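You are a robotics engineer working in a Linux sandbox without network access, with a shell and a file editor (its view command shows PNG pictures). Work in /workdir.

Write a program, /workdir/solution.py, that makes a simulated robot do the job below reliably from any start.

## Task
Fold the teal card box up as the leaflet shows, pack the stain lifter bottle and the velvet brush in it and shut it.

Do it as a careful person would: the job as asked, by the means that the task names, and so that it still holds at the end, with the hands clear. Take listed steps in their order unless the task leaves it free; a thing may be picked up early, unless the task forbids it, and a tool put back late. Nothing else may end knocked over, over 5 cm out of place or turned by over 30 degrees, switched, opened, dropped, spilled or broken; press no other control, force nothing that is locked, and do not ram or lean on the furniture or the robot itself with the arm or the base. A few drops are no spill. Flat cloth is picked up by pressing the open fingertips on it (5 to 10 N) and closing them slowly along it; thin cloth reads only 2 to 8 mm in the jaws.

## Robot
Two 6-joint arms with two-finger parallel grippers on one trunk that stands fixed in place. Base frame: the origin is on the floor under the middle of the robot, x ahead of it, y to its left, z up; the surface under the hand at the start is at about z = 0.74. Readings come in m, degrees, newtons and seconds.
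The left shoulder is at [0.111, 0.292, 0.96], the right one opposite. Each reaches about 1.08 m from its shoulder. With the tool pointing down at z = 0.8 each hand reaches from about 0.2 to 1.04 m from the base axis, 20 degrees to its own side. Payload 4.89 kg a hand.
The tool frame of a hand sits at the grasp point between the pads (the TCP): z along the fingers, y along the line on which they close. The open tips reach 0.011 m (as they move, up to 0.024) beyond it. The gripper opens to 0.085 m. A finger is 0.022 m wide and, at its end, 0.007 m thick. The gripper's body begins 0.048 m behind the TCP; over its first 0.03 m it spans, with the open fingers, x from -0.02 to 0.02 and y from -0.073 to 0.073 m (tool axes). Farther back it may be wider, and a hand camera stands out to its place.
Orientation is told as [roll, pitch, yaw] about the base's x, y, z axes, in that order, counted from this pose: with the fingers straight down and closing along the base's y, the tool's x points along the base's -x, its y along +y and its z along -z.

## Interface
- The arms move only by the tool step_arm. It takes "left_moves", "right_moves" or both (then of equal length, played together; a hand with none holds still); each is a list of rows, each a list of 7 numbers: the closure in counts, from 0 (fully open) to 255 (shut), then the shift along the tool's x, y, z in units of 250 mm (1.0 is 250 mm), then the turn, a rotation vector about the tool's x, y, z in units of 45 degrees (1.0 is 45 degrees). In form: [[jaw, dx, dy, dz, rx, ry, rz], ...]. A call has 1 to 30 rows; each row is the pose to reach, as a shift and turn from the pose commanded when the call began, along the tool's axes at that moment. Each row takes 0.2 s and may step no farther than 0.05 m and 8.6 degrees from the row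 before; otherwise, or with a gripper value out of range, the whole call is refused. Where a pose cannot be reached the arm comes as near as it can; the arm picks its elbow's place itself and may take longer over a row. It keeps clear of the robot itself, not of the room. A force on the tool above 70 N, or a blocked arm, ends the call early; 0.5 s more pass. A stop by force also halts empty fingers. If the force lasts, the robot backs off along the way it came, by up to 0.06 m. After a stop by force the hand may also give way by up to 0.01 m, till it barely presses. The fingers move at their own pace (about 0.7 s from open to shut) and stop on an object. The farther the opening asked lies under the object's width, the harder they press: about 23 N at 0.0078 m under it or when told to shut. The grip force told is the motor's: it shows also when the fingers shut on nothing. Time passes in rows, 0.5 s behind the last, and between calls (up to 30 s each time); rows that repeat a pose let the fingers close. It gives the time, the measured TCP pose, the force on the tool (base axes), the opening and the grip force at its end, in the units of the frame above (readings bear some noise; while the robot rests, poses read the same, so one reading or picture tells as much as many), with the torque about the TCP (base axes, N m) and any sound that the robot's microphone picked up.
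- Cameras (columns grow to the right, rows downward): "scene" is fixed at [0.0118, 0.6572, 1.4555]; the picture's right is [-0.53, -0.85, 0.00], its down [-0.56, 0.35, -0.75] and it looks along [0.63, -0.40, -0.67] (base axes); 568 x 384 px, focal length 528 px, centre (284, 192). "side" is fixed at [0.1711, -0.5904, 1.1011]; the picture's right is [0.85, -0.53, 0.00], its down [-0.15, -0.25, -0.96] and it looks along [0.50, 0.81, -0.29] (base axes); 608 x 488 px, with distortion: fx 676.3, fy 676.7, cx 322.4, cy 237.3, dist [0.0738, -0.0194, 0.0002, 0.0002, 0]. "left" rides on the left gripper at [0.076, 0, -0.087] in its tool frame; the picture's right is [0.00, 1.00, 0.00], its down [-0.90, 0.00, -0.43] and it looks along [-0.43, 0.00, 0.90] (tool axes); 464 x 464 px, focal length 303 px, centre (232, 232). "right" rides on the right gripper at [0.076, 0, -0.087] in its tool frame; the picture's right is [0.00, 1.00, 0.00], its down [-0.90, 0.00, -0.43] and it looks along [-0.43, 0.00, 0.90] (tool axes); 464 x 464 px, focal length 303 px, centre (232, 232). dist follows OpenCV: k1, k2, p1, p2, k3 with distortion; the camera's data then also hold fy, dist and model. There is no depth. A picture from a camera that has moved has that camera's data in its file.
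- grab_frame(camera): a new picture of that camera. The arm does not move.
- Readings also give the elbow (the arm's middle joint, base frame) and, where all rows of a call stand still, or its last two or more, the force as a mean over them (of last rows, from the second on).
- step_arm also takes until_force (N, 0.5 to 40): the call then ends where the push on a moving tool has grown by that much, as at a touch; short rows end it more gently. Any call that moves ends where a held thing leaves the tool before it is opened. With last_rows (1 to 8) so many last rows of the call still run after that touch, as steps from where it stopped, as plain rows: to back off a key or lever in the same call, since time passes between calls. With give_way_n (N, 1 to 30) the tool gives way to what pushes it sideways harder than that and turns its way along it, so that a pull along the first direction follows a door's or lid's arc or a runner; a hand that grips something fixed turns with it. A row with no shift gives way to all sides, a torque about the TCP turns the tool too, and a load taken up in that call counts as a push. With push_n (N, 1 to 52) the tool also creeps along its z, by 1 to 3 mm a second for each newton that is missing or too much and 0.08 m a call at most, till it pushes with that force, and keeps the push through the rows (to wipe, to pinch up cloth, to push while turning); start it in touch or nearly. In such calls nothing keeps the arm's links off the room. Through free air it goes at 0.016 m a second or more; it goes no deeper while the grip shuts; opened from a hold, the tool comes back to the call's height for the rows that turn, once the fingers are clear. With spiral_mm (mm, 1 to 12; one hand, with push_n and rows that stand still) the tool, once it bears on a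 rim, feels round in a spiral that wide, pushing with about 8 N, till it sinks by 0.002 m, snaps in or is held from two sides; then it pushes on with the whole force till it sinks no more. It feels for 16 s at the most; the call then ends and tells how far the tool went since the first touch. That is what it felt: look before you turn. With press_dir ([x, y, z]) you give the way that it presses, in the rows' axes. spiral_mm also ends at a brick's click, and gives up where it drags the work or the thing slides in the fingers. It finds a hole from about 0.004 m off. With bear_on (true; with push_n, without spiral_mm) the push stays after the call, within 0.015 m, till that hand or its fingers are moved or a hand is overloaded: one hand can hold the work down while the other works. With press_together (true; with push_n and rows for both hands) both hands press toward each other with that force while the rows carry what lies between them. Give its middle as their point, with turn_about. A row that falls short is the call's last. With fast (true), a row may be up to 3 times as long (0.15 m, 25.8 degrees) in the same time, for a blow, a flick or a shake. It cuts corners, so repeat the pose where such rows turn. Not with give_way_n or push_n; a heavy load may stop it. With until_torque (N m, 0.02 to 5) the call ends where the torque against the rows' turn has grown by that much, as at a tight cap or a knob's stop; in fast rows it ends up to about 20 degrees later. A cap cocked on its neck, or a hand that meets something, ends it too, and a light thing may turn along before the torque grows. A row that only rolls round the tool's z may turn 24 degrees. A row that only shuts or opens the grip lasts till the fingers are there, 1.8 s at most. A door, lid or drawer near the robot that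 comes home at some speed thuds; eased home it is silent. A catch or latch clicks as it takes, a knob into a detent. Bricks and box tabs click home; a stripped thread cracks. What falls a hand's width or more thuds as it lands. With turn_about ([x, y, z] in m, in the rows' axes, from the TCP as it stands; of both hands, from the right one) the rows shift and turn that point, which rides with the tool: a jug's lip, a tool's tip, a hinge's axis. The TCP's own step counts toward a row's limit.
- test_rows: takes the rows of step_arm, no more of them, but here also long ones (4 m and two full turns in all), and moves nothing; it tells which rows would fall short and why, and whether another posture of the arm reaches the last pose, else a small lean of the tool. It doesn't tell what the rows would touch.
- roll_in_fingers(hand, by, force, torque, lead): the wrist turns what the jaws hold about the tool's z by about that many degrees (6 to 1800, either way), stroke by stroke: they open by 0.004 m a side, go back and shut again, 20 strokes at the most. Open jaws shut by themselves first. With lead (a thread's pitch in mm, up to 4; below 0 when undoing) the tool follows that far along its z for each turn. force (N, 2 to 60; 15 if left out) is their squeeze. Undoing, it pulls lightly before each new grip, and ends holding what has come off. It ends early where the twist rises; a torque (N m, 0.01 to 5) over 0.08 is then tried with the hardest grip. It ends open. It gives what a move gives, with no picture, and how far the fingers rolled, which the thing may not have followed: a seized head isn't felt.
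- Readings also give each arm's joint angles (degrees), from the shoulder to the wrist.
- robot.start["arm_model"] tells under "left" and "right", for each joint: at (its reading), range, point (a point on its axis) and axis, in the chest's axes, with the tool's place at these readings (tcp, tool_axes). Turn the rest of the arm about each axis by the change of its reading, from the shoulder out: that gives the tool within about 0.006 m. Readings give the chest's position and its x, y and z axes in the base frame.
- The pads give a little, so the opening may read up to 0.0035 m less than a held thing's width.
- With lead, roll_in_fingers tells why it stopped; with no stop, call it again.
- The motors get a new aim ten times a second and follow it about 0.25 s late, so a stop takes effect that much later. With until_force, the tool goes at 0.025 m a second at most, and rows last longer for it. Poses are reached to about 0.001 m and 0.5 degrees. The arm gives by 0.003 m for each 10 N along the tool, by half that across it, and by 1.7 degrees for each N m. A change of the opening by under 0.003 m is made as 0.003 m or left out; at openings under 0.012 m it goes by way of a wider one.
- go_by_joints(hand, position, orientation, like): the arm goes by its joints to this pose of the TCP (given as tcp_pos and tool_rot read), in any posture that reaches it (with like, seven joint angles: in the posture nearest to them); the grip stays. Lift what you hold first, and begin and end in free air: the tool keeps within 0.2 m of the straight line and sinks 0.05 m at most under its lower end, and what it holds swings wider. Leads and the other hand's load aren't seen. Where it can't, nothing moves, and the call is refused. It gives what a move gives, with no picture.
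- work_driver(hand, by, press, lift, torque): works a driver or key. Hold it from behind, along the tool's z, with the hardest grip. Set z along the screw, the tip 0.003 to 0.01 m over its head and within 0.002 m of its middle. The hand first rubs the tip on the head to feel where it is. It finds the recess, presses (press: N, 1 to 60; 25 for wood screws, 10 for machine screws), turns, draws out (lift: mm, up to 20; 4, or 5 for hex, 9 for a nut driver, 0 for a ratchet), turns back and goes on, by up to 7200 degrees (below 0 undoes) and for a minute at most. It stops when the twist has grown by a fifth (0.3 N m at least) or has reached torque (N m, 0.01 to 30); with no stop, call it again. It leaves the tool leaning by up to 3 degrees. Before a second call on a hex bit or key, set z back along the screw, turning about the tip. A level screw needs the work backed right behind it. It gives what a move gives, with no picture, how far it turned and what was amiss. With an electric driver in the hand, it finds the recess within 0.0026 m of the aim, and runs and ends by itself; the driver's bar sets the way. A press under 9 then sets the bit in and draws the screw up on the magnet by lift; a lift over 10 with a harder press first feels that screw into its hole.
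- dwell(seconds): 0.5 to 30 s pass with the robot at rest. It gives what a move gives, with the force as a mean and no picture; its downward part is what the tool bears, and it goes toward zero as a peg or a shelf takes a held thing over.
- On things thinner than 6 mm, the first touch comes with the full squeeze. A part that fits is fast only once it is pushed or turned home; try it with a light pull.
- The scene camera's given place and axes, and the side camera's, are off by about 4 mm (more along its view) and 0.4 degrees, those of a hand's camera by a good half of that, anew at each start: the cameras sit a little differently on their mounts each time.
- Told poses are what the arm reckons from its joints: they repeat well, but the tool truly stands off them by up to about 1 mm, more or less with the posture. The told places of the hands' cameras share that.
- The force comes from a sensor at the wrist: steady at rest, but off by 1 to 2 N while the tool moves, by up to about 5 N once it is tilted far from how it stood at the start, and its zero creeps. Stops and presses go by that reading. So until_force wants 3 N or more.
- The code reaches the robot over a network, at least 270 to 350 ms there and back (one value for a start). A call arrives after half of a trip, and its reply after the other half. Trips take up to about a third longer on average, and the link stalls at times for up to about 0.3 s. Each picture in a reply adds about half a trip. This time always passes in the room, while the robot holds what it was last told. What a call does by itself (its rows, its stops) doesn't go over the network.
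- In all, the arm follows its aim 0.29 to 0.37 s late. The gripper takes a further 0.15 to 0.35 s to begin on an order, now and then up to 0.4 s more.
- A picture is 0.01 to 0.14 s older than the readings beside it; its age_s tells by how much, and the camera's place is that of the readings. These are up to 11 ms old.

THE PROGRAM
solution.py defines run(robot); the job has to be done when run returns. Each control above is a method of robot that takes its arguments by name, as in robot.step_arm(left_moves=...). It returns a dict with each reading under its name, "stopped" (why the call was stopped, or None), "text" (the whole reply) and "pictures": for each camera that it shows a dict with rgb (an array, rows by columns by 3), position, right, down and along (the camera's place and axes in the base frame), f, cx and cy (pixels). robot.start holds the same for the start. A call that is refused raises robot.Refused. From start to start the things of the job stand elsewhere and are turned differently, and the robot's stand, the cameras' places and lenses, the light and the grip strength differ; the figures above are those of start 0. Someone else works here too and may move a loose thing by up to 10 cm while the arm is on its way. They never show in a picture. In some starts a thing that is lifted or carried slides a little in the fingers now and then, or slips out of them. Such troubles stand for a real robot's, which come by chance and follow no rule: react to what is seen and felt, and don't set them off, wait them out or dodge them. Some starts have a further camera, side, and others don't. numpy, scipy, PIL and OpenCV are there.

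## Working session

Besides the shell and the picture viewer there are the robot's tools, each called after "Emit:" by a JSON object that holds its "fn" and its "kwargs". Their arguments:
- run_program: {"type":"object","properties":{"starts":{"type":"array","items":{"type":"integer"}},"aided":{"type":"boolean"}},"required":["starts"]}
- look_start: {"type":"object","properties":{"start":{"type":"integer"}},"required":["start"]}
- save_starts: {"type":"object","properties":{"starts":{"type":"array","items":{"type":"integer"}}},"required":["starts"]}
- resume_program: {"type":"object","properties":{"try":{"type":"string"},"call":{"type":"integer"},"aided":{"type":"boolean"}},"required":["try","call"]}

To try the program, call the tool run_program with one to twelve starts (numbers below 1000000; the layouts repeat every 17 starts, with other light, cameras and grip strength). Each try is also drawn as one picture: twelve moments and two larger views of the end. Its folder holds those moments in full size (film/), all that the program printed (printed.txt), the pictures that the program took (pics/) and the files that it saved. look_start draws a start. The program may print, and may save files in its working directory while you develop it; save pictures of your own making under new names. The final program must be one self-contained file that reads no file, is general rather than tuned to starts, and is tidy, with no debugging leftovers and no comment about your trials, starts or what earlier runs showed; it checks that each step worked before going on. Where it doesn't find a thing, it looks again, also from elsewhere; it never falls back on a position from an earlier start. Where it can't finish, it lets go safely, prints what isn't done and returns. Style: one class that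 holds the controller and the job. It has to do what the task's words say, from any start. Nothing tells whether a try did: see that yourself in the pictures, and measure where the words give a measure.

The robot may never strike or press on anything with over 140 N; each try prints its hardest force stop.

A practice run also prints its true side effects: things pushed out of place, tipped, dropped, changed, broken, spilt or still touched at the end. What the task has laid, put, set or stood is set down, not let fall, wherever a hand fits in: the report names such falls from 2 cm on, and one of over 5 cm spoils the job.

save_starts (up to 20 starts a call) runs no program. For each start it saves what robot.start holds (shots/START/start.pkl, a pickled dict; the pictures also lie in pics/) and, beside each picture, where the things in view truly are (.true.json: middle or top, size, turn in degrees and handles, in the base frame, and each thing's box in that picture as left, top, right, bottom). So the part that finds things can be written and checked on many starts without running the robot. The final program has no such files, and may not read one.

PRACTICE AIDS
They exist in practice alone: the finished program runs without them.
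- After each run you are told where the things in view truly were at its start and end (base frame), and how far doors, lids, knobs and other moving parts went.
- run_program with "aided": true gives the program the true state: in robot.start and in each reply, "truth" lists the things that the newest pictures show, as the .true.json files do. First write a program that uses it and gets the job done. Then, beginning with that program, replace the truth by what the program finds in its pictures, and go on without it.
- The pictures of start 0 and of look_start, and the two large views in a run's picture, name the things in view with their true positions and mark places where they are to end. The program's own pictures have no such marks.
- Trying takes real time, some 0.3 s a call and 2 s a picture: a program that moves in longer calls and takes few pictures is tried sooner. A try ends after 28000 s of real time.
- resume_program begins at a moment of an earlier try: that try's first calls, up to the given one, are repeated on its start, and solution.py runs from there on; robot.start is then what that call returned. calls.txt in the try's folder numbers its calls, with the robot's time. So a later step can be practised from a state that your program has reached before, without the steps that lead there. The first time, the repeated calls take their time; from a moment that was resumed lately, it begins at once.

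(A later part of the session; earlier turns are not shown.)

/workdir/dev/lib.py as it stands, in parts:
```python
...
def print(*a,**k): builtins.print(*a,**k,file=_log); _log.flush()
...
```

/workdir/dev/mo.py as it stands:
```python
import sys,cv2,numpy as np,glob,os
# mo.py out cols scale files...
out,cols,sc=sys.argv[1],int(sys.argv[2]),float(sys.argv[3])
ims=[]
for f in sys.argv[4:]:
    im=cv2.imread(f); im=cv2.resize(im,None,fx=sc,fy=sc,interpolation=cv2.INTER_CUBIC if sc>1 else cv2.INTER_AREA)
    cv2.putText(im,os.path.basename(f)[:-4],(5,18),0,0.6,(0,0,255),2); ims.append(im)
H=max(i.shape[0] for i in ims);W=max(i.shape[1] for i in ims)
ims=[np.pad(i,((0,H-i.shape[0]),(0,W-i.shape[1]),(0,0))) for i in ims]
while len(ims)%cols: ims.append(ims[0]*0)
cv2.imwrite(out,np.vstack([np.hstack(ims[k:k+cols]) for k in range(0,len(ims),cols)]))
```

```bash
cd /workdir && ls runs; cat runs/035_start4/log.txt | cut -c1-260; ls runs/036_start0 runs/036_start0/pics
```

```text
002_start4
003_start0
004_start0
005_start0
006_start0
007_start0
008_start0
009_start0
010_start4
011_start4
012_start4
013_start4
014_start4
015_start4
016_start4
017_start4
018_start4
019_start4
020_start4
021_start4
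022_start4
023_start4
024_start4
025_start4
026_start4
027_start4
028_start4
029_start4
030_start4
031_start4
032_start4
033_start4
034_start4
035_start4
036_start0
036_start13
036_start2
036_start9
box [0.6184 0.273  0.74  ] -176.14955634921645
{'name': 'velvet brush', 'centre': [0.729, -0.105, 0.751], 'size': [0.11, 0.038, 0.022], 'yaw': 94.0, 'tilt': 0, 'foot_top_z': [0.74, 0.762]}
down       t 346.6 at [ 85.5 384.7   5.2] F [-0.1  0.5  0.5] g 0.0623 bw=40.7 lbe=90.3 llw=93.6 lfp=67.6 rlw=93.8 rs=89.2 | [0.618, 0.273, 0.741] -176.0 0
grasp      t 348.9 at [ 85.7 384.9   4.8] F [0.4 0.2 0.7] g 0.0381 bw=40.7 lbe=90.3 llw=93.6 lfp=67.6 rlw=93.8 rs=89.2 | [0.618, 0.273, 0.741] -176.0 0
up         t 352.6 at [ 84.7 383.9 190.8] F [-1.2  1.1 -0.8] g 0.0381 llw=93.6 ls=89.2 lfp=67.6 rlw=93.8 rs=89.2 | [0.618, 0.273, 0.741] -176.0 0
set        t 357.8 at [-35.5   1.6   7.5] F [-1.3  0.5  3.3] g 0.0381 bw=40.7 lbe=90.3 llw=93.6 ls=89.2 rbe=93.0 rlw=93.8 rs=89.2 | [0.618, 0.273, 0.741] -176.0 0
left       t 361.9 at [-35.1   1.6 169.6] F [0.1 0.5 0.4] g 0.0469 bw=40.7 lbe=90.3 llw=93.6 ls=89.2 rbe=93.0 rlw=93.8 rs=89.2 | [0.618, 0.273, 0.741] -176.0 0
hold       t 368.9 at [  0.4 -80.1  50. ] F [-4.4 -0.6 14.6] g 0.0 bw=40.7 lbe=90.3 ls=89.2 lfp=67.6 rbe=93.0 rlw=93.8 rs=89.2 | [0.618, 0.273, 0.741] -176.0 0
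l55        t 376.3 at [  1.3  11.4 102.4] F [-1.8  2.3 -0.4] g 0.0 bw=90.6 lbe=91.2 llw=93.6 ls=89.2 ld=55.0 lfp=67.6 rbe=92.9 rlw=93.8 | [0.618, 0.273, 0.741] -176.0 0
F off      t 377.8 at [   0.3 -125.3   75.2] F [-0.7 -0.1 -0.5] g 0.0 bw=90.6 lbe=91.2 llw=93.6 ls=89.2 ld=54.7 lfp=67.6 rbe=92.9 rlw=93.8 | [0.618, 0.274, 0.741] -176.0 0
l67        t 379.1 at [ 1.2  3.4 89.8] F [-0.9  1.4  0.3] g 0.0 bw=90.6 lbe=91.2 llw=93.6 ls=89.2 ld=65.5 lfp=67.6 rbe=92.9 rlw=93.8 | [0.618, 0.276, 0.741] -176.0 0
tuck       t 381.9 at [ -0.3 -59.2  79.6] F [-1.3 -3.   0. ] g 0.0 bw=85.9 lbe=90.4 llw=93.6 ls=89.2 ld=71.7 lfp=106.9 rbe=92.9 rlw=93.8 | [0.618, 0.274, 0.741] -176.0 0
in         t 383.8 at [ 1.4 -3.  75.2] F [-3.3  2.7  1.8] g 0.0 bw=87.0 lbe=89.5 llw=93.6 ls=89.2 ld=82.0 lfp=102.9 rbe=89.6 rlw=93.8 | [0.618, 0.273, 0.741] -176.0 0
F off      t 385.8 at [  -0.  -129.7  100.4] F [-1.   0.  -0.4] g 0.0 bw=86.8 lbe=89.5 llw=93.6 ls=89.2 ld=83.2 lfp=92.0 rbe=89.6 rlw=93.8 rs=89.2 | [0.618, 0.273, 0.741] -176.0 0
l84        t 387.1 at [ 1.7 -4.6 67.6] F [-1.4  0.8  0.3] g 0.0 bw=87.1 lbe=89.4 llw=93.6 ls=89.2 ld=87.4 lfp=90.6 rbe=89.4 rlw=93.7 rs=89.2 | [0.618, 0.273, 0.741] -176.0 0
l90        t 388.5 at [ 1.7 -6.1 60.6] F [-0.9  1.8 -0.1] g 0.0 bw=87.9 lbe=89.4 llw=93.6 ls=89.2 ld=91.8 lfp=87.9 rbe=89.4 rlw=93.7 rs=89.2 | [0.618, 0.273, 0.741] -176.0 0
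l97        t 389.8 at [ 1.3 -6.6 56.2] F [-2.6  0.9 11.7] g 0.0 bw=88.6 lbe=90.6 llw=93.6 ls=89.6 ld=93.9 lfp=85.9 rbe=90.6 rlw=93.7 rs=89.6 | [0.618, 0.273, 0.741] -176.0 0
held       t 392.6 at [ 1.3 -6.5 56.2] F [-2.4  0.7 11.8] g 0.0 bw=88.6 lbe=90.5 llw=93.6 ls=89.6 ld=94.0 lfp=85.9 rbe=90.5 rlw=93.7 rs=89.6 | [0.618, 0.273, 0.741] -176.0 0
l88        t 394.4 at [ 1.8 -5.9 62.1] F [-2.   0.7 -2. ] g 0.0 bw=87.7 lbe=89.4 llw=93.6 ls=89.6 ld=94.7 lfp=85.1 rbe=89.4 rlw=93.7 rs=89.6 | [0.618, 0.273, 0.741] -176.0 0
l80        t 395.7 at [ 1.4 -3.3 72.5] F [-1.6  0.5 -1.1] g 0.0 bw=87.7 lbe=89.4 llw=93.6 ls=89.6 ld=94.7 lfp=85.1 rbe=89.4 rlw=93.7 rs=89.6 | [0.618, 0.273, 0.741] -176.0 0
l50        t 397.0 at [  1.7  16.8 106.8] F [-1.9  1.2 -1.7] g 0.0 bw=87.7 lbe=89.4 llw=93.6 ls=89.6 ld=94.7 lfp=85.1 rbe=89.4 rlw=93.7 | [0.618, 0.273, 0.741] -176.0 0
rest       t 427.8 at [  1.5  16.8 107. ] F [-2.1  1.  -1.6] g 0.0 bw=87.7 lbe=89.4 llw=93.6 ls=89.6 ld=94.7 lfp=85.1 rbe=89.4 rlw=93.7 | [0.618, 0.273, 0.741] -176.0 0
rest       t 458.6 at [  1.5  16.8 107. ] F [-2.4  1.2 -1.8] g 0.0 bw=87.7 lbe=89.4 llw=93.6 ls=89.6 ld=94.7 lfp=85.1 rbe=89.4 rlw=93.7 | [0.618, 0.273, 0.741] -176.0 0
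runs/036_start0:
calls.txt
film
film.png
pics
printed.txt
solution.py
views.pkl

runs/036_start0/pics:
000_left.json
000_left.png
000_right.json
000_right.png
000_scene.json
000_scene.png
000_side.json
000_side.png
002_left.json
002_left.png
003_right.json
003_right.png
007_left.json
007_left.png
010_left.json
010_left.png
014_right.json
014_right.png
017_right.json
017_right.png
```

```bash
cd /workdir && python3 dev/mo.py dev/a.png 4 0.9 runs/036_start0/pics/00[237]_*.png runs/036_start0/pics/01[047]_*.png runs/036_start13/pics/00[237]_*.png runs/036_start13/pics/01[047]_*.png
```

```text
(no output)
```

View /workdir/dev/a.png

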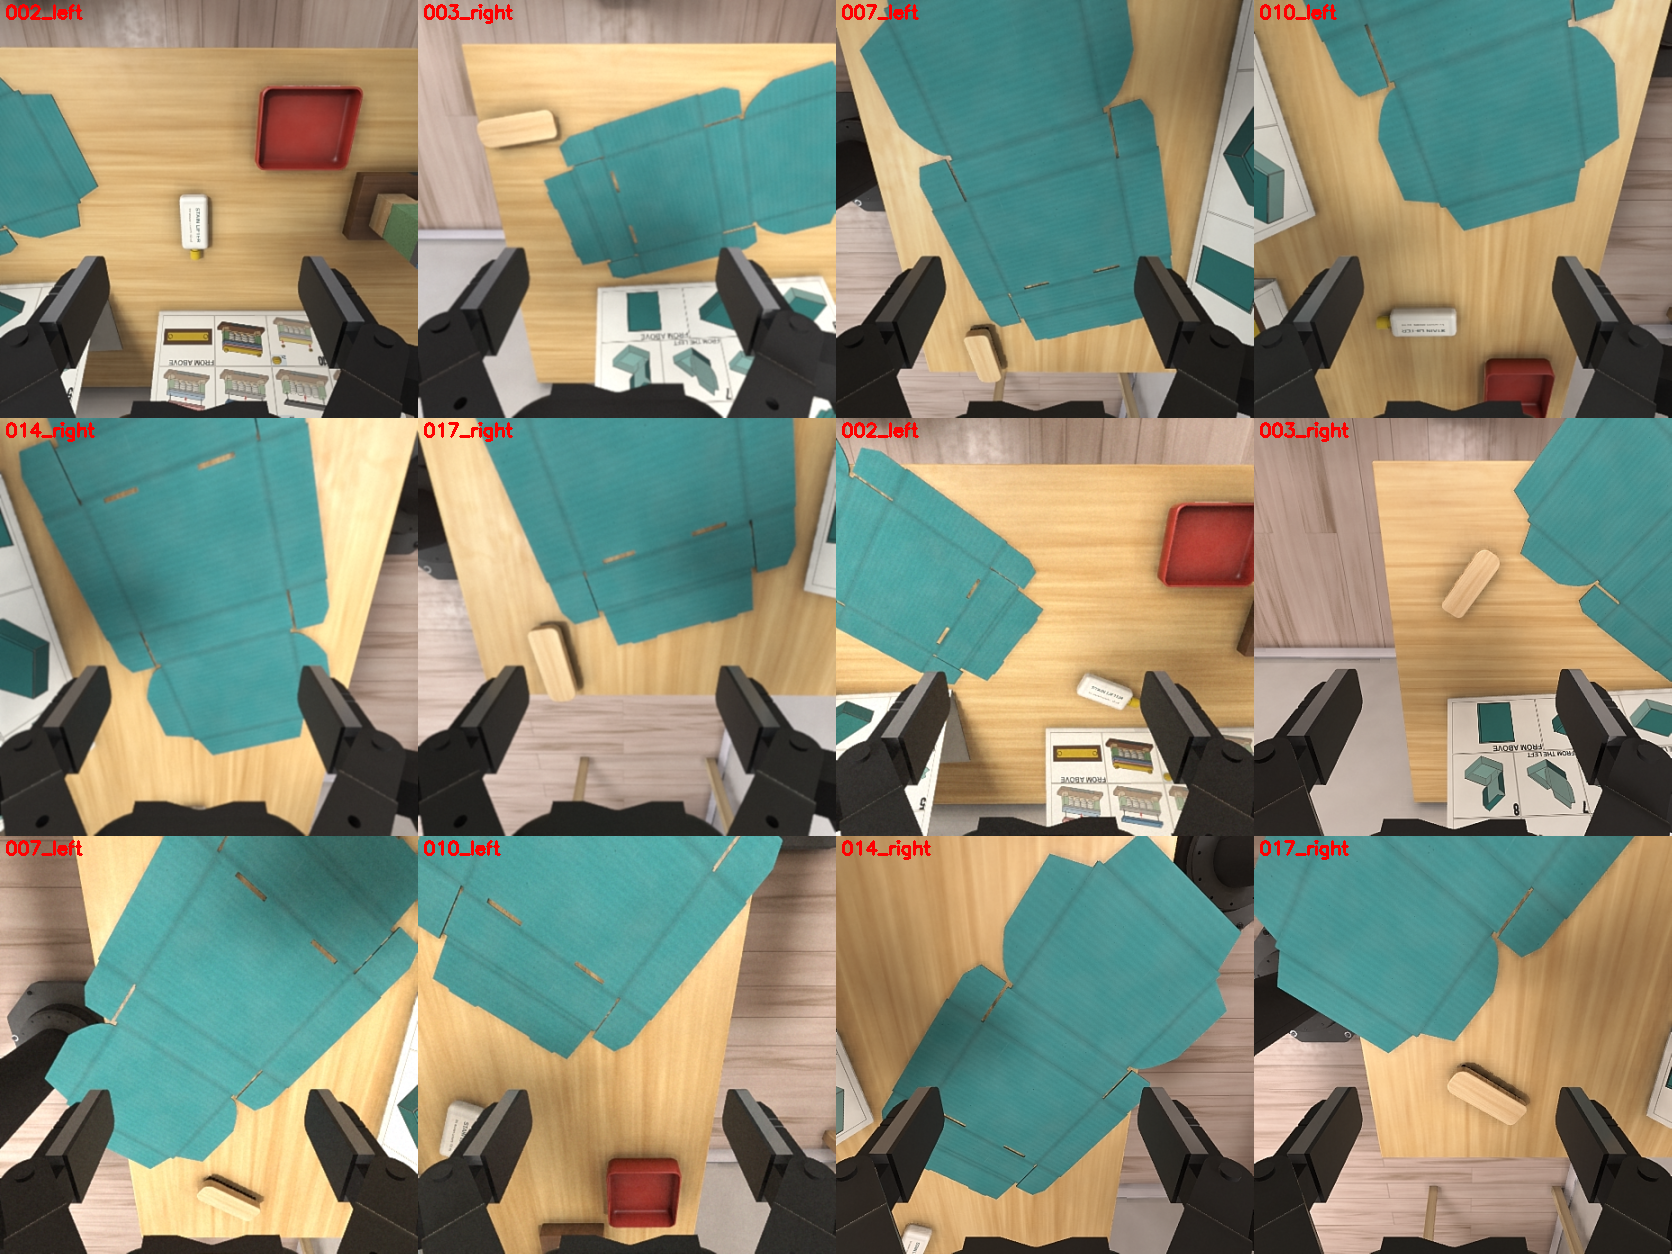

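View /workdir/runs/035_start4/film.png

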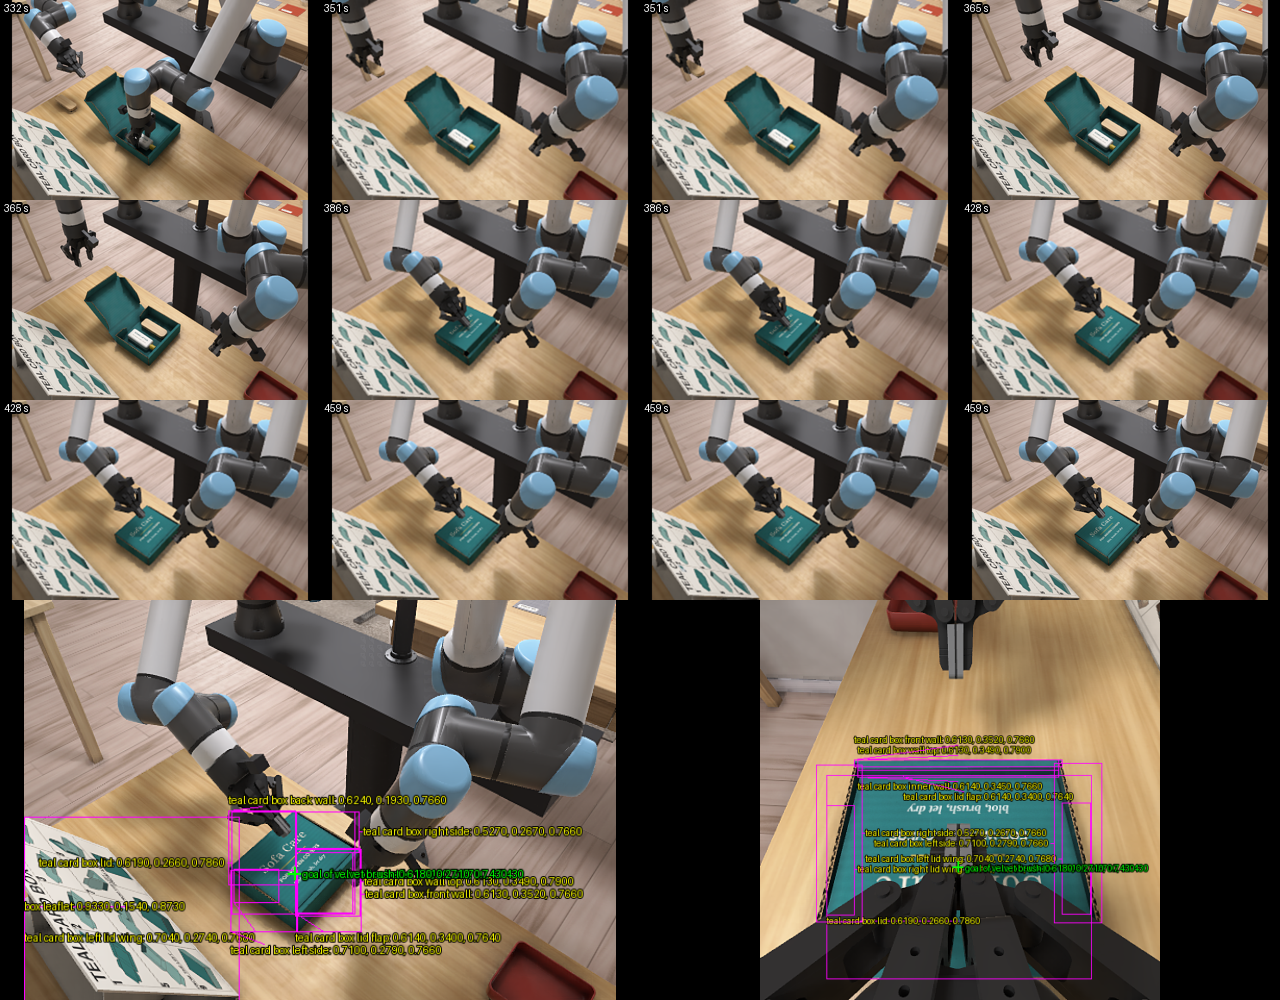

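```bash
cd /workdir && cat dev/plan_view.py; python3 dev/plan_view.py; cat dev/gm.py; python3 - <<'E'
import pickle,json
s=pickle.load(open('shots/0/start.pkl','rb'))
print(s.keys()); print(s['arm_model']['right'])
print(s['pictures']['left'].keys())
print(open('shots/0/pics/000_scene.true.json').read()[:100] if False else '')
D=pickle.load(open('runs/036_start0/views.pkl','rb'))
for t in D[1][2]:
    if 'teal' not in t['name']: print(t)
for t in D[0][2]:
    if 'teal' not in t['name']: print(t)
E
```

```text
import pickle,numpy as np,cv2
ims=[]
for i in range(17):
    s=pickle.load(open(f'shots/{i}/start.pkl','rb'))
    pic=s['pictures']['scene']
    k=400
    ys,xs=np.meshgrid(np.arange(1.0,-0.35,-1/k),np.arange(1.1,0.35,-1/k))
    P=np.stack([xs,ys,0*xs+0.74],-1)-pic['position']
    d=P@pic['along'];u=pic['cx']+pic['f']*(P@pic['right'])/d;v=pic['cy']+pic['f']*(P@pic['down'])/d
    im=cv2.remap(pic['rgb'][:,:,::-1],(u-.5).astype('f4'),(v-.5).astype('f4'),cv2.INTER_LINEAR)
    for y in np.arange(-0.3,1.0,0.1):
        for x in np.arange(0.4,1.1,0.1): cv2.circle(im,(int((1-y)*k),int((1.1-x)*k)),2 if abs(y)<0.01 or abs(x-0.5)<0.01 else 1,(0,0,255),-1)
    cv2.putText(im,str(i),(5,25),0,1,(0,0,255),2)
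    ims.append(im[:300,:540])
ims.append(ims[0]*0)
cv2.imwrite('dev/a.png',np.vstack([np.hstack(ims[k:k+3]) for k in range(0,18,3)]))
import pickle,numpy as np,cv2,sys
sys.path.insert(0,'dev')
from scipy.spatial.transform import Rotation as Rot
R0=np.diag([-1.,1.,-1.])
def rpy(r,p,y): return Rot.from_euler('xyz',[r,p,y],degrees=True).as_matrix()@R0
ims=[]
for k,ax in ((0,0),(1,0),(2,1),(4,1),(3,1)):
    d='runs/004_start0/'
    pic=pickle.load(open(d+f'g{k}.pkl','rb'))['pictures']['right']; r=pickle.load(open(d+f'gr{k}.pkl','rb'))
    p=np.array(r['left_tcp_pos']);R=rpy(*r['left_tool_rot']); s=2.0
    a,z=np.meshgrid(np.arange(-100,110,1/s),np.arange(-200,40,1/s))
    L=np.zeros(a.shape+(3,));L[...,ax]=a;L[...,2]=z
    P=L/1000@R.T+p-pic['position']
    dd=P@pic['along'];u=pic['cx']+pic['f']*(P@pic['right'])/dd;v=pic['cy']+pic['f']*(P@pic['down'])/dd
    im=cv2.remap(pic['rgb'][:,:,::-1],(u-.5).astype('f4'),(v-.5).astype('f4'),cv2.INTER_CUBIC)
    im=(255*(im/255.)**0.55).astype('u1')
    for x in range(-100,110,20):
        for zz in range(-200,40,20): cv2.circle(im,(int((x+100)*s),int((zz+200)*s)),2 if x==0 or zz==0 else 1,(0,0,255),-1)
    ims.append(im)
cv2.imwrite('dev/a.png',np.hstack(ims))
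dict_keys(['stopped', 'text', 'time_s', 'left_tcp_pos', 'left_tool_rot', 'left_force', 'left_torque', 'left_finger_gap', 'left_gripper_force', 'left_joint angles', 'left_elbow', 'right_tcp_pos', 'right_tool_rot', 'right_force', 'right_torque', 'right_finger_gap', 'right_gripper_force', 'right_joint angles', 'right_elbow', 'chest position', 'chest axes', 'pictures', 'arm_model'])
{'at': [20.14, 11.63, 0.0, 87.29, 98.94, 89.97, 20.1], 'range': [[-170.0, 170.0], [-95.0, 112.0], [0.0, 0.0], [2.0, 164.0], [-66.0, 273.0], [-170.0, 170.0], [-175.0, 175.0]], 'point': [[0.06, -0.42, 0.0], [0.0125, -0.2904, 0.0], [0.0125, -0.2904, 0.0], [0.1381, -0.3839, 0.4163], [0.5016, -0.2506, 0.3554], [0.4579, -0.1313, 0.3554], [0.5518, -0.0968, 0.2554]], 'axis': [[0.0, 0.0, 1.0], [-0.3443, 0.9388, 0.0], [0.0, 0.0, 0.0], [-0.3443, 0.9388, 0.0], [0.3443, -0.9388, 0.0], [-0.9388, -0.3443, -0.0001], [-0.0001, 0.0006, -1.0]], 'slides': [False, False, False, False, False, False, False], 'tcp': [0.5518, -0.0968, 0.1134], 'tool_axes': [[-1.0, -0.0008, 0.0001], [-0.0008, 1.0, 0.0006], [-0.0001, 0.0006, -1.0]]}
dict_keys(['position', 'right', 'down', 'along', 'f', 'cx', 'cy', 'age_s', 'rgb'])

{'name': 'stain lifter bottle', 'centre': [0.695, 0.559, 0.75], 'size': [0.117, 0.044, 0.021], 'yaw': 1.0, 'tilt': 0, 'foot_top_z': [0.74, 0.761]}
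{'name': 'velvet brush', 'centre': [0.54, -0.133, 0.751], 'size': [0.11, 0.038, 0.022], 'yaw': -81.0, 'tilt': 0, 'foot_top_z': [0.74, 0.762]}
{'name': 'screw button', 'centre': [0.655, 0.857, 0.935], 'size': [0.031, 0.031, 0.018], 'yaw': -90.0, 'tilt': 0, 'foot_top_z': [0.926, 0.943]}
{'name': 'scrap tray', 'centre': [0.535, 0.715, 0.755], 'size': [0.13, 0.11, 0.03], 'yaw': -90.0, 'tilt': 0, 'foot_top_z': [0.74, 0.77]}
{'name': 'edge foam block', 'centre': [0.655, 0.857, 0.832], 'size': [0.038, 0.055, 0.06], 'yaw': -90.0, 'tilt': 0, 'foot_top_z': [0.802, 0.862]}
{'name': 'stain lifter bottle', 'centre': [0.695, 0.559, 0.75], 'size': [0.117, 0.044, 0.021], 'yaw': 1.0, 'tilt': 0, 'foot_top_z': [0.74, 0.761]}
{'name': 'velvet brush', 'centre': [0.54, -0.133, 0.751], 'size': [0.11, 0.038, 0.022], 'yaw': -81.0, 'tilt': 0, 'foot_top_z': [0.74, 0.762]}
{'name': 'screw button', 'centre': [0.655, 0.857, 0.935], 'size': [0.031, 0.031, 0.018], 'yaw': -90.0, 'tilt': 0, 'foot_top_z': [0.926, 0.943]}
{'name': 'scrap tray', 'centre': [0.535, 0.715, 0.755], 'size': [0.13, 0.11, 0.03], 'yaw': -90.0, 'tilt': 0, 'foot_top_z': [0.74, 0.77]}
{'name': 'edge foam block', 'centre': [0.655, 0.857, 0.832], 'size': [0.038, 0.055, 0.06], 'yaw': -90.0, 'tilt': 0, 'foot_top_z': [0.802, 0.862]}
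```

View /workdir/dev/a.png

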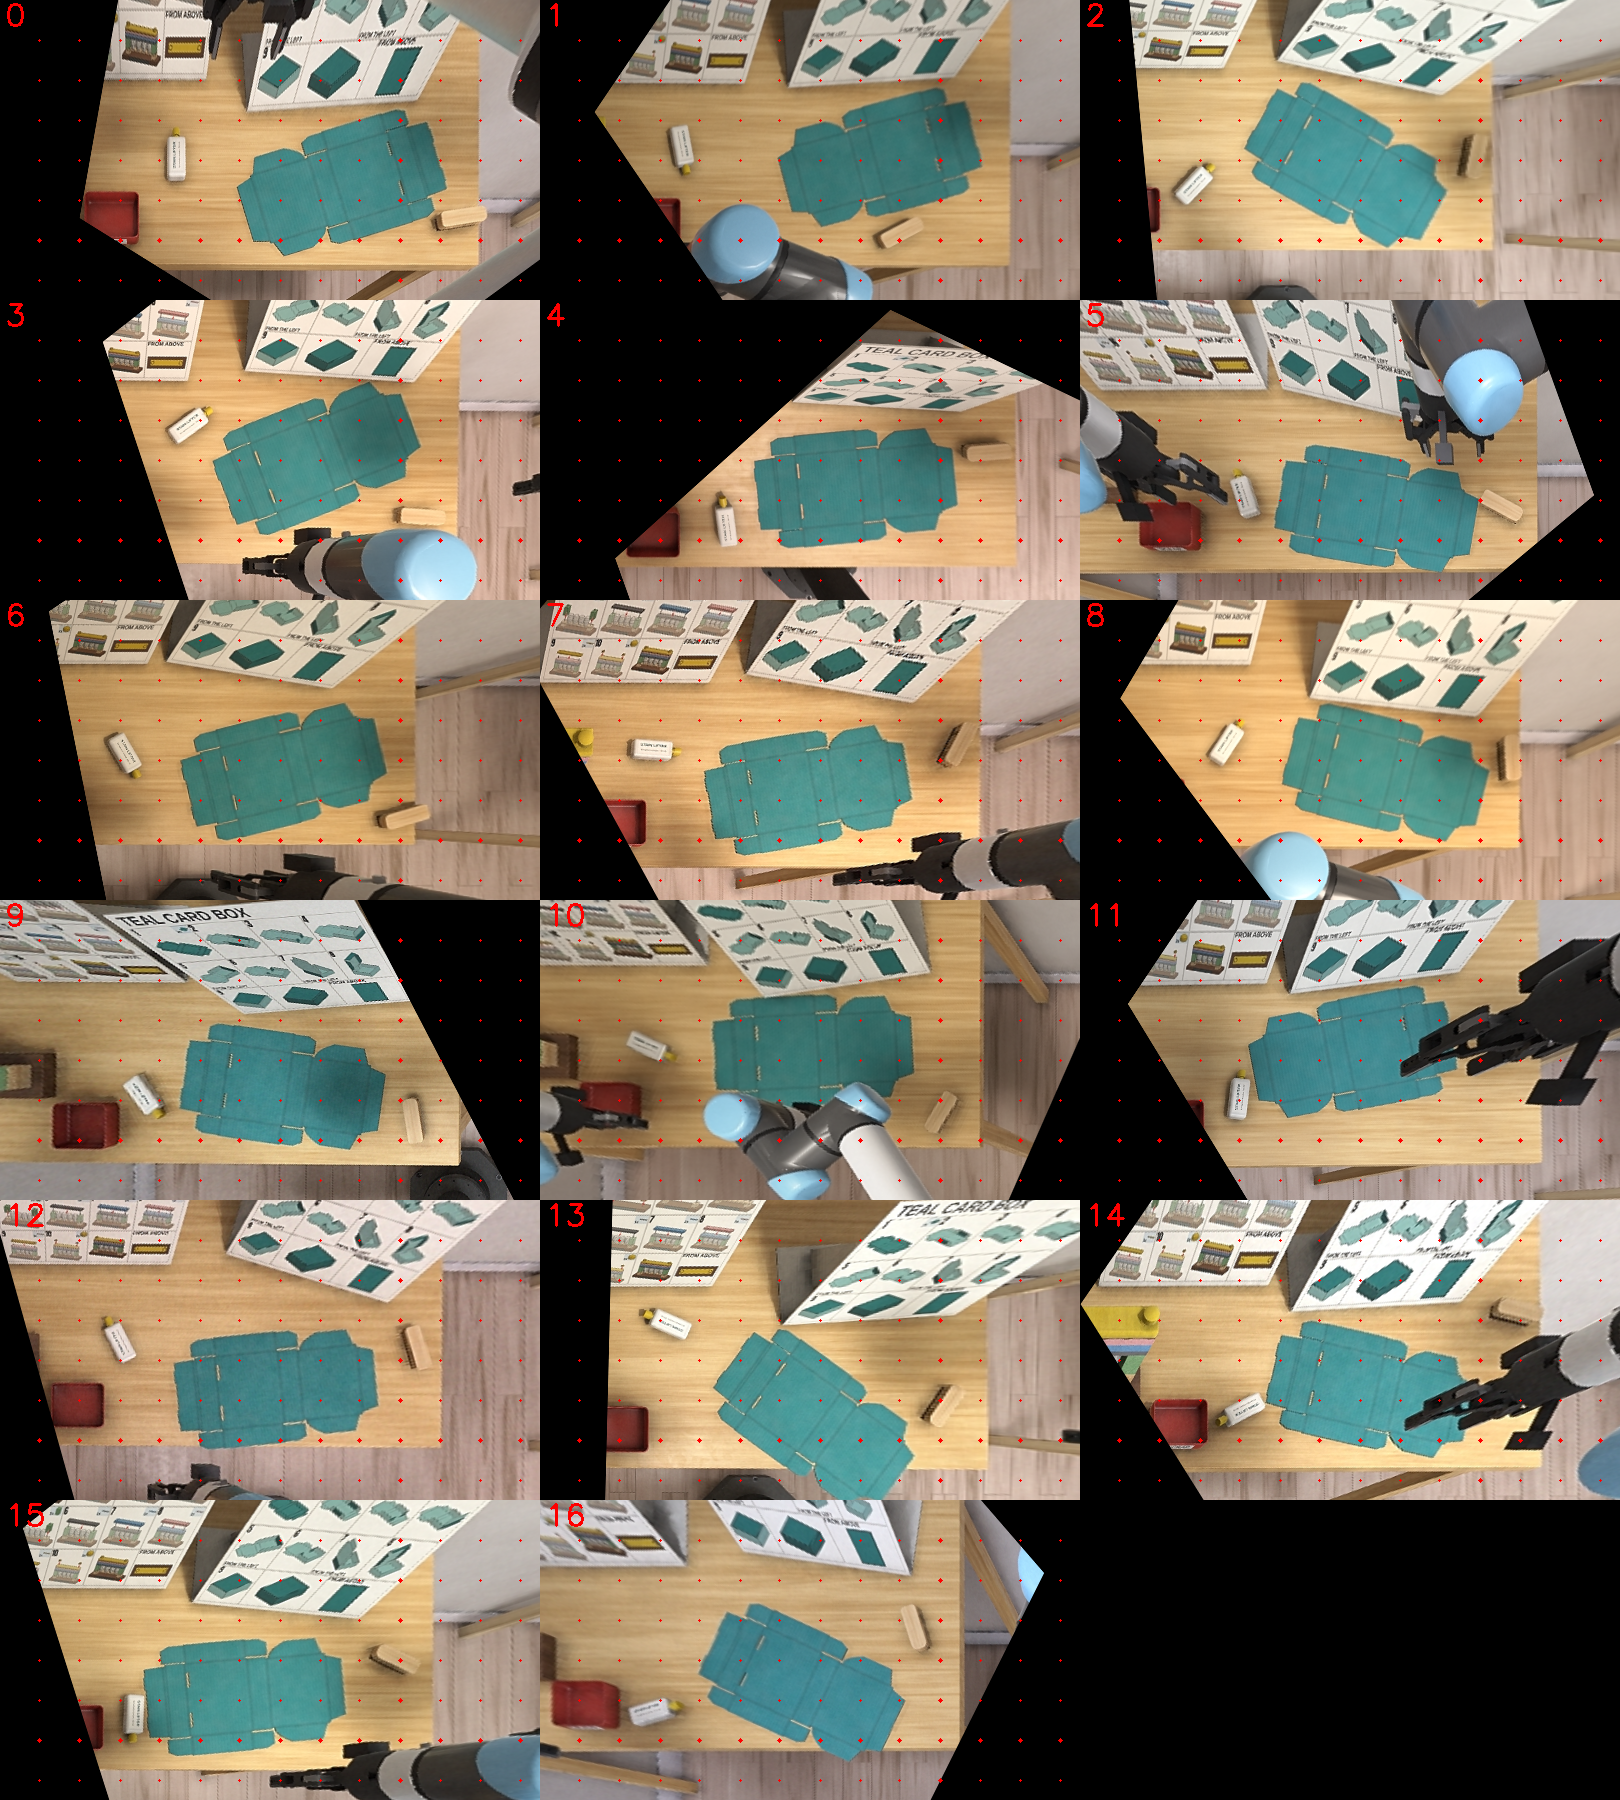

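```bash
cd /workdir && for f in e9 e10 e11 e12 e16 e3; do echo "#### $f"; cat dev/$f.py | cut -c1-220; done | head -90; python3 - <<'E'
import pickle,json,glob
import numpy as np
for i in range(17):
    s=pickle.load(open(f'/workdir/shots/{i}/start.pkl','rb'))
    T={}
    for f in glob.glob(f'/workdir/shots/{i}/pics/*.true.json'):
        J=json.load(open(f)); J=J if isinstance(J,list) else J.get('things',J)
        for t in J: T[t['name']]=t
    l=T.get('box leaflet',{})
    print(i,s['chest position'],s['arm_model']['left']['point'][0],T['teal card box']['centre'],l.get('centre'),l.get('size'),l.get('yaw'),l.get('tilt'),T['velvet brush']['size'],T['stain lifter bottle']['size'],T['teal card box']['size'])
E
```

```text
#### e9
def run(robot):
    c=Box(robot); F,B=c.F,c.B
    g=42; c.cmd[F]=c.W(chain(88,70,70,31.7),RV,(0,g/2,tipz(g))); c.jaw[F]=jaw(g)
    print(chain(88,70,70,31.7))
    for gg,mid,z in ((36,-70,26),(28,-72,22),(20,-74,20),(12,-75.5,20),(0,-75.7,20)):
        c.go(F,[[0,mid,z]],RV,(0,0,tipz(max(gg,9.7))),j=jaw(gg),n=4,tag=f'g{gg}')
    c.dwell(1); c.show('pinch',F); c.snap('side','r3')
    c.go(F,[[0,-75.7,20]],RV,j=jaw(30),n=4,tag='open')
    c.go(F,[[0,-75.7,80]],RV,tag='out'); c.snap('side','r4'); c.snap('scene','r5')
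#### e10
def run(robot):
    c=Box(robot); F,B=c.F,c.B; c.jaw[F]=255
    for z in (15,10,5,0,-4):
        c.go(F,[[0,-76.5,z]],RV,n=3,tag=f'z{z}')
    c.dwell(2); c.show('pinch',F); print(c.last['text'])
    w=c.where(F)
    c.go(F,[w],RV,n=3,tag='relax')
    c.go(F,[w],RV,j=jaw(30),n=4,tag='open')
    c.go(F,[[0,-75.7,80]],RV,tag='out'); c.snap('side','r4'); c.snap('scene','r5')
#### e11
def run(robot):
    c=Box(robot); F,B=c.F,c.B; c.jaw[F]=255
    c.go(F,[[0,-160,110]],RV)
    for sg in (1,-1):
        c.go(F,[[sg*110,-50,110],[sg*110,-50,32]],RV,(sg*11,0,24.2)); c.go(F,[[sg*90,-50,32]],RV,(sg*11,0,24.2),v=7,tag='nudge')
        c.go(F,[[sg*110,-50,32],[sg*110,-50,110]],RV,(sg*11,0,24.2),tag='nudged')
    c.go(F,[[0,-160,110]],RV); c.retrue()
    g=15; ol=(0,g/2+7,tipz(g)); P=lambda a,b:V(0,-79.1-a,b)
    c.go(F,[P(70,68)],RV,ol,j=jaw(g),tag='straddle')
    c.go(F,[P(r*cd(t)+k,1.5+r*sd(t)) for t,r,k in zip(np.linspace(58,98,7),np.linspace(84,81,7),np.linspace(12,3,7))]+[chain(84,t*0.25,t*0.75,31) for t in (55,65,75,85,95)],RV,ol,tag='level')
    for y,z in ((-49,50),(-47,44),(-46,38),(-45,33)):
        c.go(F,[[0,y,z]],RV,ol,n=3,tag=f'z{z}')
    c.dwell(2); c.show('held',F,ol); c.dwell(3); c.show('held',F,ol); c.snap('side','r1')
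    c.go(F,[[0,-46,52]],RV,ol,n=4,tag='eased')
    g=42; ol=(0,g/2+7,tipz(g)); oi=(0,g/2,tipz(g))
    tr=[c.W([0,-44,52],RV,(0,gg/2+7,tipz(gg)))+(jaw(gg),) for gg in (24,30,36,42,42,42)]
    c.play({F:tr}); c.show('wide',F,oi)
    c.go(F,[[0,-50,42],[0,-51,32]],RV,oi,n=2,tag='down'); c.snap('side','r2')
    for gg,mid,z in ((32,-71,26),(22,-73.5,22),(12,-75.5,20),(0,-75.7,20)):
        c.go(F,[[0,mid,z]],RV,(0,0,tipz(max(gg,9.7))),j=jaw(gg),n=4,tag=f'g{gg}')
    c.dwell(1); c.show('pinch',F); c.snap('side','r3')
    c.go(F,[[0,-75.7,20]],RV,j=jaw(40),n=4,tag='open')
    c.go(F,[[0,-75.7,80]],RV,tag='out'); c.snap('side','r4'); c.snap('scene','r5')
#### e12
def run(robot):
    c=Box(robot); F,B=c.F,c.B; c.jaw[F]=255
    RH=tool([0,-sd(35),-cd(35)],[-1,0,0]); oh=(0,7,24.2)
    c.go(B,[[0,50,20],[62,20,75],[62,-72,62]],RH,oh,tag='above')
    for z in (52,47,42,37,33):
        c.go(B,[[62,-72,z]],RH,oh,n=3,tag=f'z{z}')
    c.dwell(2); c.show('press',B,oh); c.snap('side','r3')
    c.go(B,[[62,-72,62]],RH,oh,n=3,tag='eased')
    c.go(B,[[62,20,75]],RH,oh)
    w=c.where(F)
    c.go(F,[w],RV,j=jaw(30),n=4,tag='open')
    c.go(F,[[0,-75.7,80]],RV,tag='out'); c.snap('side','r4'); c.snap('scene','r5')
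#### e16
def run(robot):
    c=Box(robot); F,B=c.F,c.B; c.jaw[F]=255; HIDE.update('fw iw wt lfe rfe'.split())
    c.cmd[B]=(c.cmd[B][0]+V(-0.0018,-0.0013,-0.0194),c.cmd[B][1])
    RH=tool([0,-sd(30),-cd(30)],[-1,0,0]); RG=tool([0,sd(25),-cd(25)],[-1,0,0]); og=(0,-7,24.2)
    c.go(B,[[0,50,30]],RH,(0,7,24.2)); c.go(B,[[0,150,70]],RV,tag='B')
    c.go(F,[[0,0,70],[0,0,6]],RG,og); c.go(F,[[0,0,-6]],RG,og,n=3,tag='hold'); c.retrue()
    ears(c,B,1); c.snap('side','r0')
    c.go(B,[[100,150,75],[150,213,75]],RV)
    c.go(F,[[0,0,90],[0,165,90],[0,165,6]],RG,og); c.go(F,[[0,165,-20]],RG,og,n=4,tag='hold'); c.retrue()
    RZ=tool([0,0,-1],[0,1,0])
    c.lift(B,[87,215,0],[1,0,0],38.5,RV,(11,0,24.2),165,push=9,drop=11,hold=3); c.retrue()
    c.go(B,[[110,280,65],[-110,280,65]],RV)
    c.lift(B,[-87,215,0],[-1,0,0],38.5,RV,(-11,0,24.2),165,push=9,drop=11,hold=3); c.retrue()
    c.go(B,[[-110,280,65]],RV); c.go(B,[[0,320,65]],RZ,(-11,0,24.2))
    c.lift(B,[0,275.1,0],[0,1,0],38.4,RZ,(-11,0,24.2),176,push=9,drop=11,hold=3); c.retrue()
    c.snap('side','r1'); c.snap('scene','r2')
    c.go(F,[[0,165,90],[0,20,90],[0,20,6]],RG,og); c.go(F,[[0,20,-20]],RG,og,n=4,tag='hold'); c.retrue()
    of=(-11,0,24.2); P=lambda a,b:V(0,79.1+a,b)
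    c.go(B,[P(208,60),P(208,0)],RZ,of); c.go(B,[P(192,0)],RZ,of,v=5,tag='pushed')
    for t0,t1 in ((0,15),(15,30),(30,50),(50,70),(70,95)):
        c.go(B,[P(192*cd(t),192*sd(t)-t*0.1) for t in np.linspace(t0,t1,6)[1:]],RZ,of,tag=f'up {t1}')
    c.snap('side','r3')
#### e3
def run(robot):
    c=Box(robot); c.jaw={'left':255,'right':255}
    c.last=robot.step_arm(left_moves=[[255,0,0,0,0,0,0]]*5,push_n=45,press_dir=c.pd('left',[0,0,-1]),bear_on=True)
    RF=tool([0,0,-1],[-1,0,0]); of=(-11,0,24.2)
    c.to('right',[-141,-30,-0.5],RF,of); c.show('up','right',of); print(c.mean('right'),c.mean('left'))
    p,R=c.cmd['right']
    c.play({'right':[(p,R,255)]*5},push_n=16,press_dir=c.pd('right',[1,0,0])); c.show('in','right',of)
    prev=0
    for th in (5,10,15,20,25,30,35,40,45):
0 [0.0001, -0.0, 0.96] [0.06, 0.42, 0.0] [0.65, 0.086, 0.741] None None None None [0.11, 0.038, 0.022] [0.117, 0.044, 0.021] [0.183, 0.158, 0.003]
1 [-0.0001, -0.0001, 0.96] [0.06, 0.42, 0.0] [0.718, 0.077, 0.741] None None None None [0.11, 0.038, 0.022] [0.117, 0.044, 0.021] [0.183, 0.158, 0.003]
2 [0.0002, -0.0, 0.9601] [0.06, 0.42, 0.0] [0.725, 0.383, 0.741] None None None None [0.11, 0.038, 0.022] [0.117, 0.044, 0.021] [0.183, 0.158, 0.003]
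3 [-0.0, 0.0001, 0.96] [0.06, 0.42, 0.0] [0.679, 0.272, 0.741] None None None None [0.11, 0.038, 0.022] [0.117, 0.044, 0.021] [0.183, 0.158, 0.003]
4 [0.0001, 0.0, 0.9601] [0.06, 0.42, 0.0] [0.632, 0.276, 0.741] None None None None [0.11, 0.038, 0.022] [0.117, 0.044, 0.021] [0.183, 0.158, 0.003]
5 [-0.0001, 0.0, 0.9599] [0.06, 0.42, 0.0] [0.593, 0.325, 0.741] None None None None [0.11, 0.038, 0.022] [0.117, 0.044, 0.021] [0.183, 0.158, 0.003]
6 [0.0001, -0.0002, 0.9599] [0.06, 0.42, 0.0] [0.657, 0.354, 0.741] None None None None [0.11, 0.038, 0.022] [0.117, 0.044, 0.021] [0.183, 0.158, 0.003]
7 [-0.0001, 0.0002, 0.9601] [0.06, 0.42, 0.0] [0.617, 0.4, 0.741] None None None None [0.11, 0.038, 0.022] [0.117, 0.044, 0.021] [0.183, 0.158, 0.003]
8 [0.0, -0.0, 0.9601] [0.06, 0.42, 0.0] [0.681, 0.307, 0.741] None None None None [0.11, 0.038, 0.022] [0.117, 0.044, 0.021] [0.183, 0.158, 0.003]
9 [-0.0001, -0.0, 0.9601] [0.06, 0.42, 0.0] [0.634, 0.361, 0.741] None None None None [0.11, 0.038, 0.022] [0.117, 0.044, 0.021] [0.183, 0.158, 0.003]
10 [0.0, 0.0, 0.9602] [0.06, 0.42, 0.0] [0.723, 0.389, 0.741] None None None None [0.11, 0.038, 0.022] [0.117, 0.044, 0.021] [0.183, 0.158, 0.003]
11 [0.0001, -0.0, 0.9599] [0.06, 0.42, 0.0] [0.722, 0.258, 0.741] None None None None [0.11, 0.038, 0.022] [0.117, 0.044, 0.021] [0.183, 0.158, 0.003]
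12 [-0.0001, -0.0, 0.9598] [0.06, 0.42, 0.0] [0.626, 0.386, 0.741] None None None None [0.11, 0.038, 0.022] [0.117, 0.044, 0.021] [0.183, 0.158, 0.003]
13 [-0.0, 0.0001, 0.96] [0.06, 0.42, 0.0] [0.598, 0.384, 0.741] None None None None [0.11, 0.038, 0.022] [0.117, 0.044, 0.021] [0.183, 0.158, 0.003]
14 [0.0, -0.0, 0.96] [0.06, 0.42, 0.0] [0.639, 0.345, 0.741] None None None None [0.11, 0.038, 0.022] [0.117, 0.044, 0.021] [0.183, 0.158, 0.003]
15 [-0.0001, 0.0002, 0.9599] [0.06, 0.42, 0.0] [0.616, 0.449, 0.741] None None None None [0.11, 0.038, 0.022] [0.117, 0.044, 0.021] [0.183, 0.158, 0.003]
16 [-0.0001, 0.0, 0.9599] [0.06, 0.42, 0.0] [0.671, 0.406, 0.741] None None None None [0.11, 0.038, 0.022] [0.117, 0.044, 0.021] [0.183, 0.158, 0.003]
```

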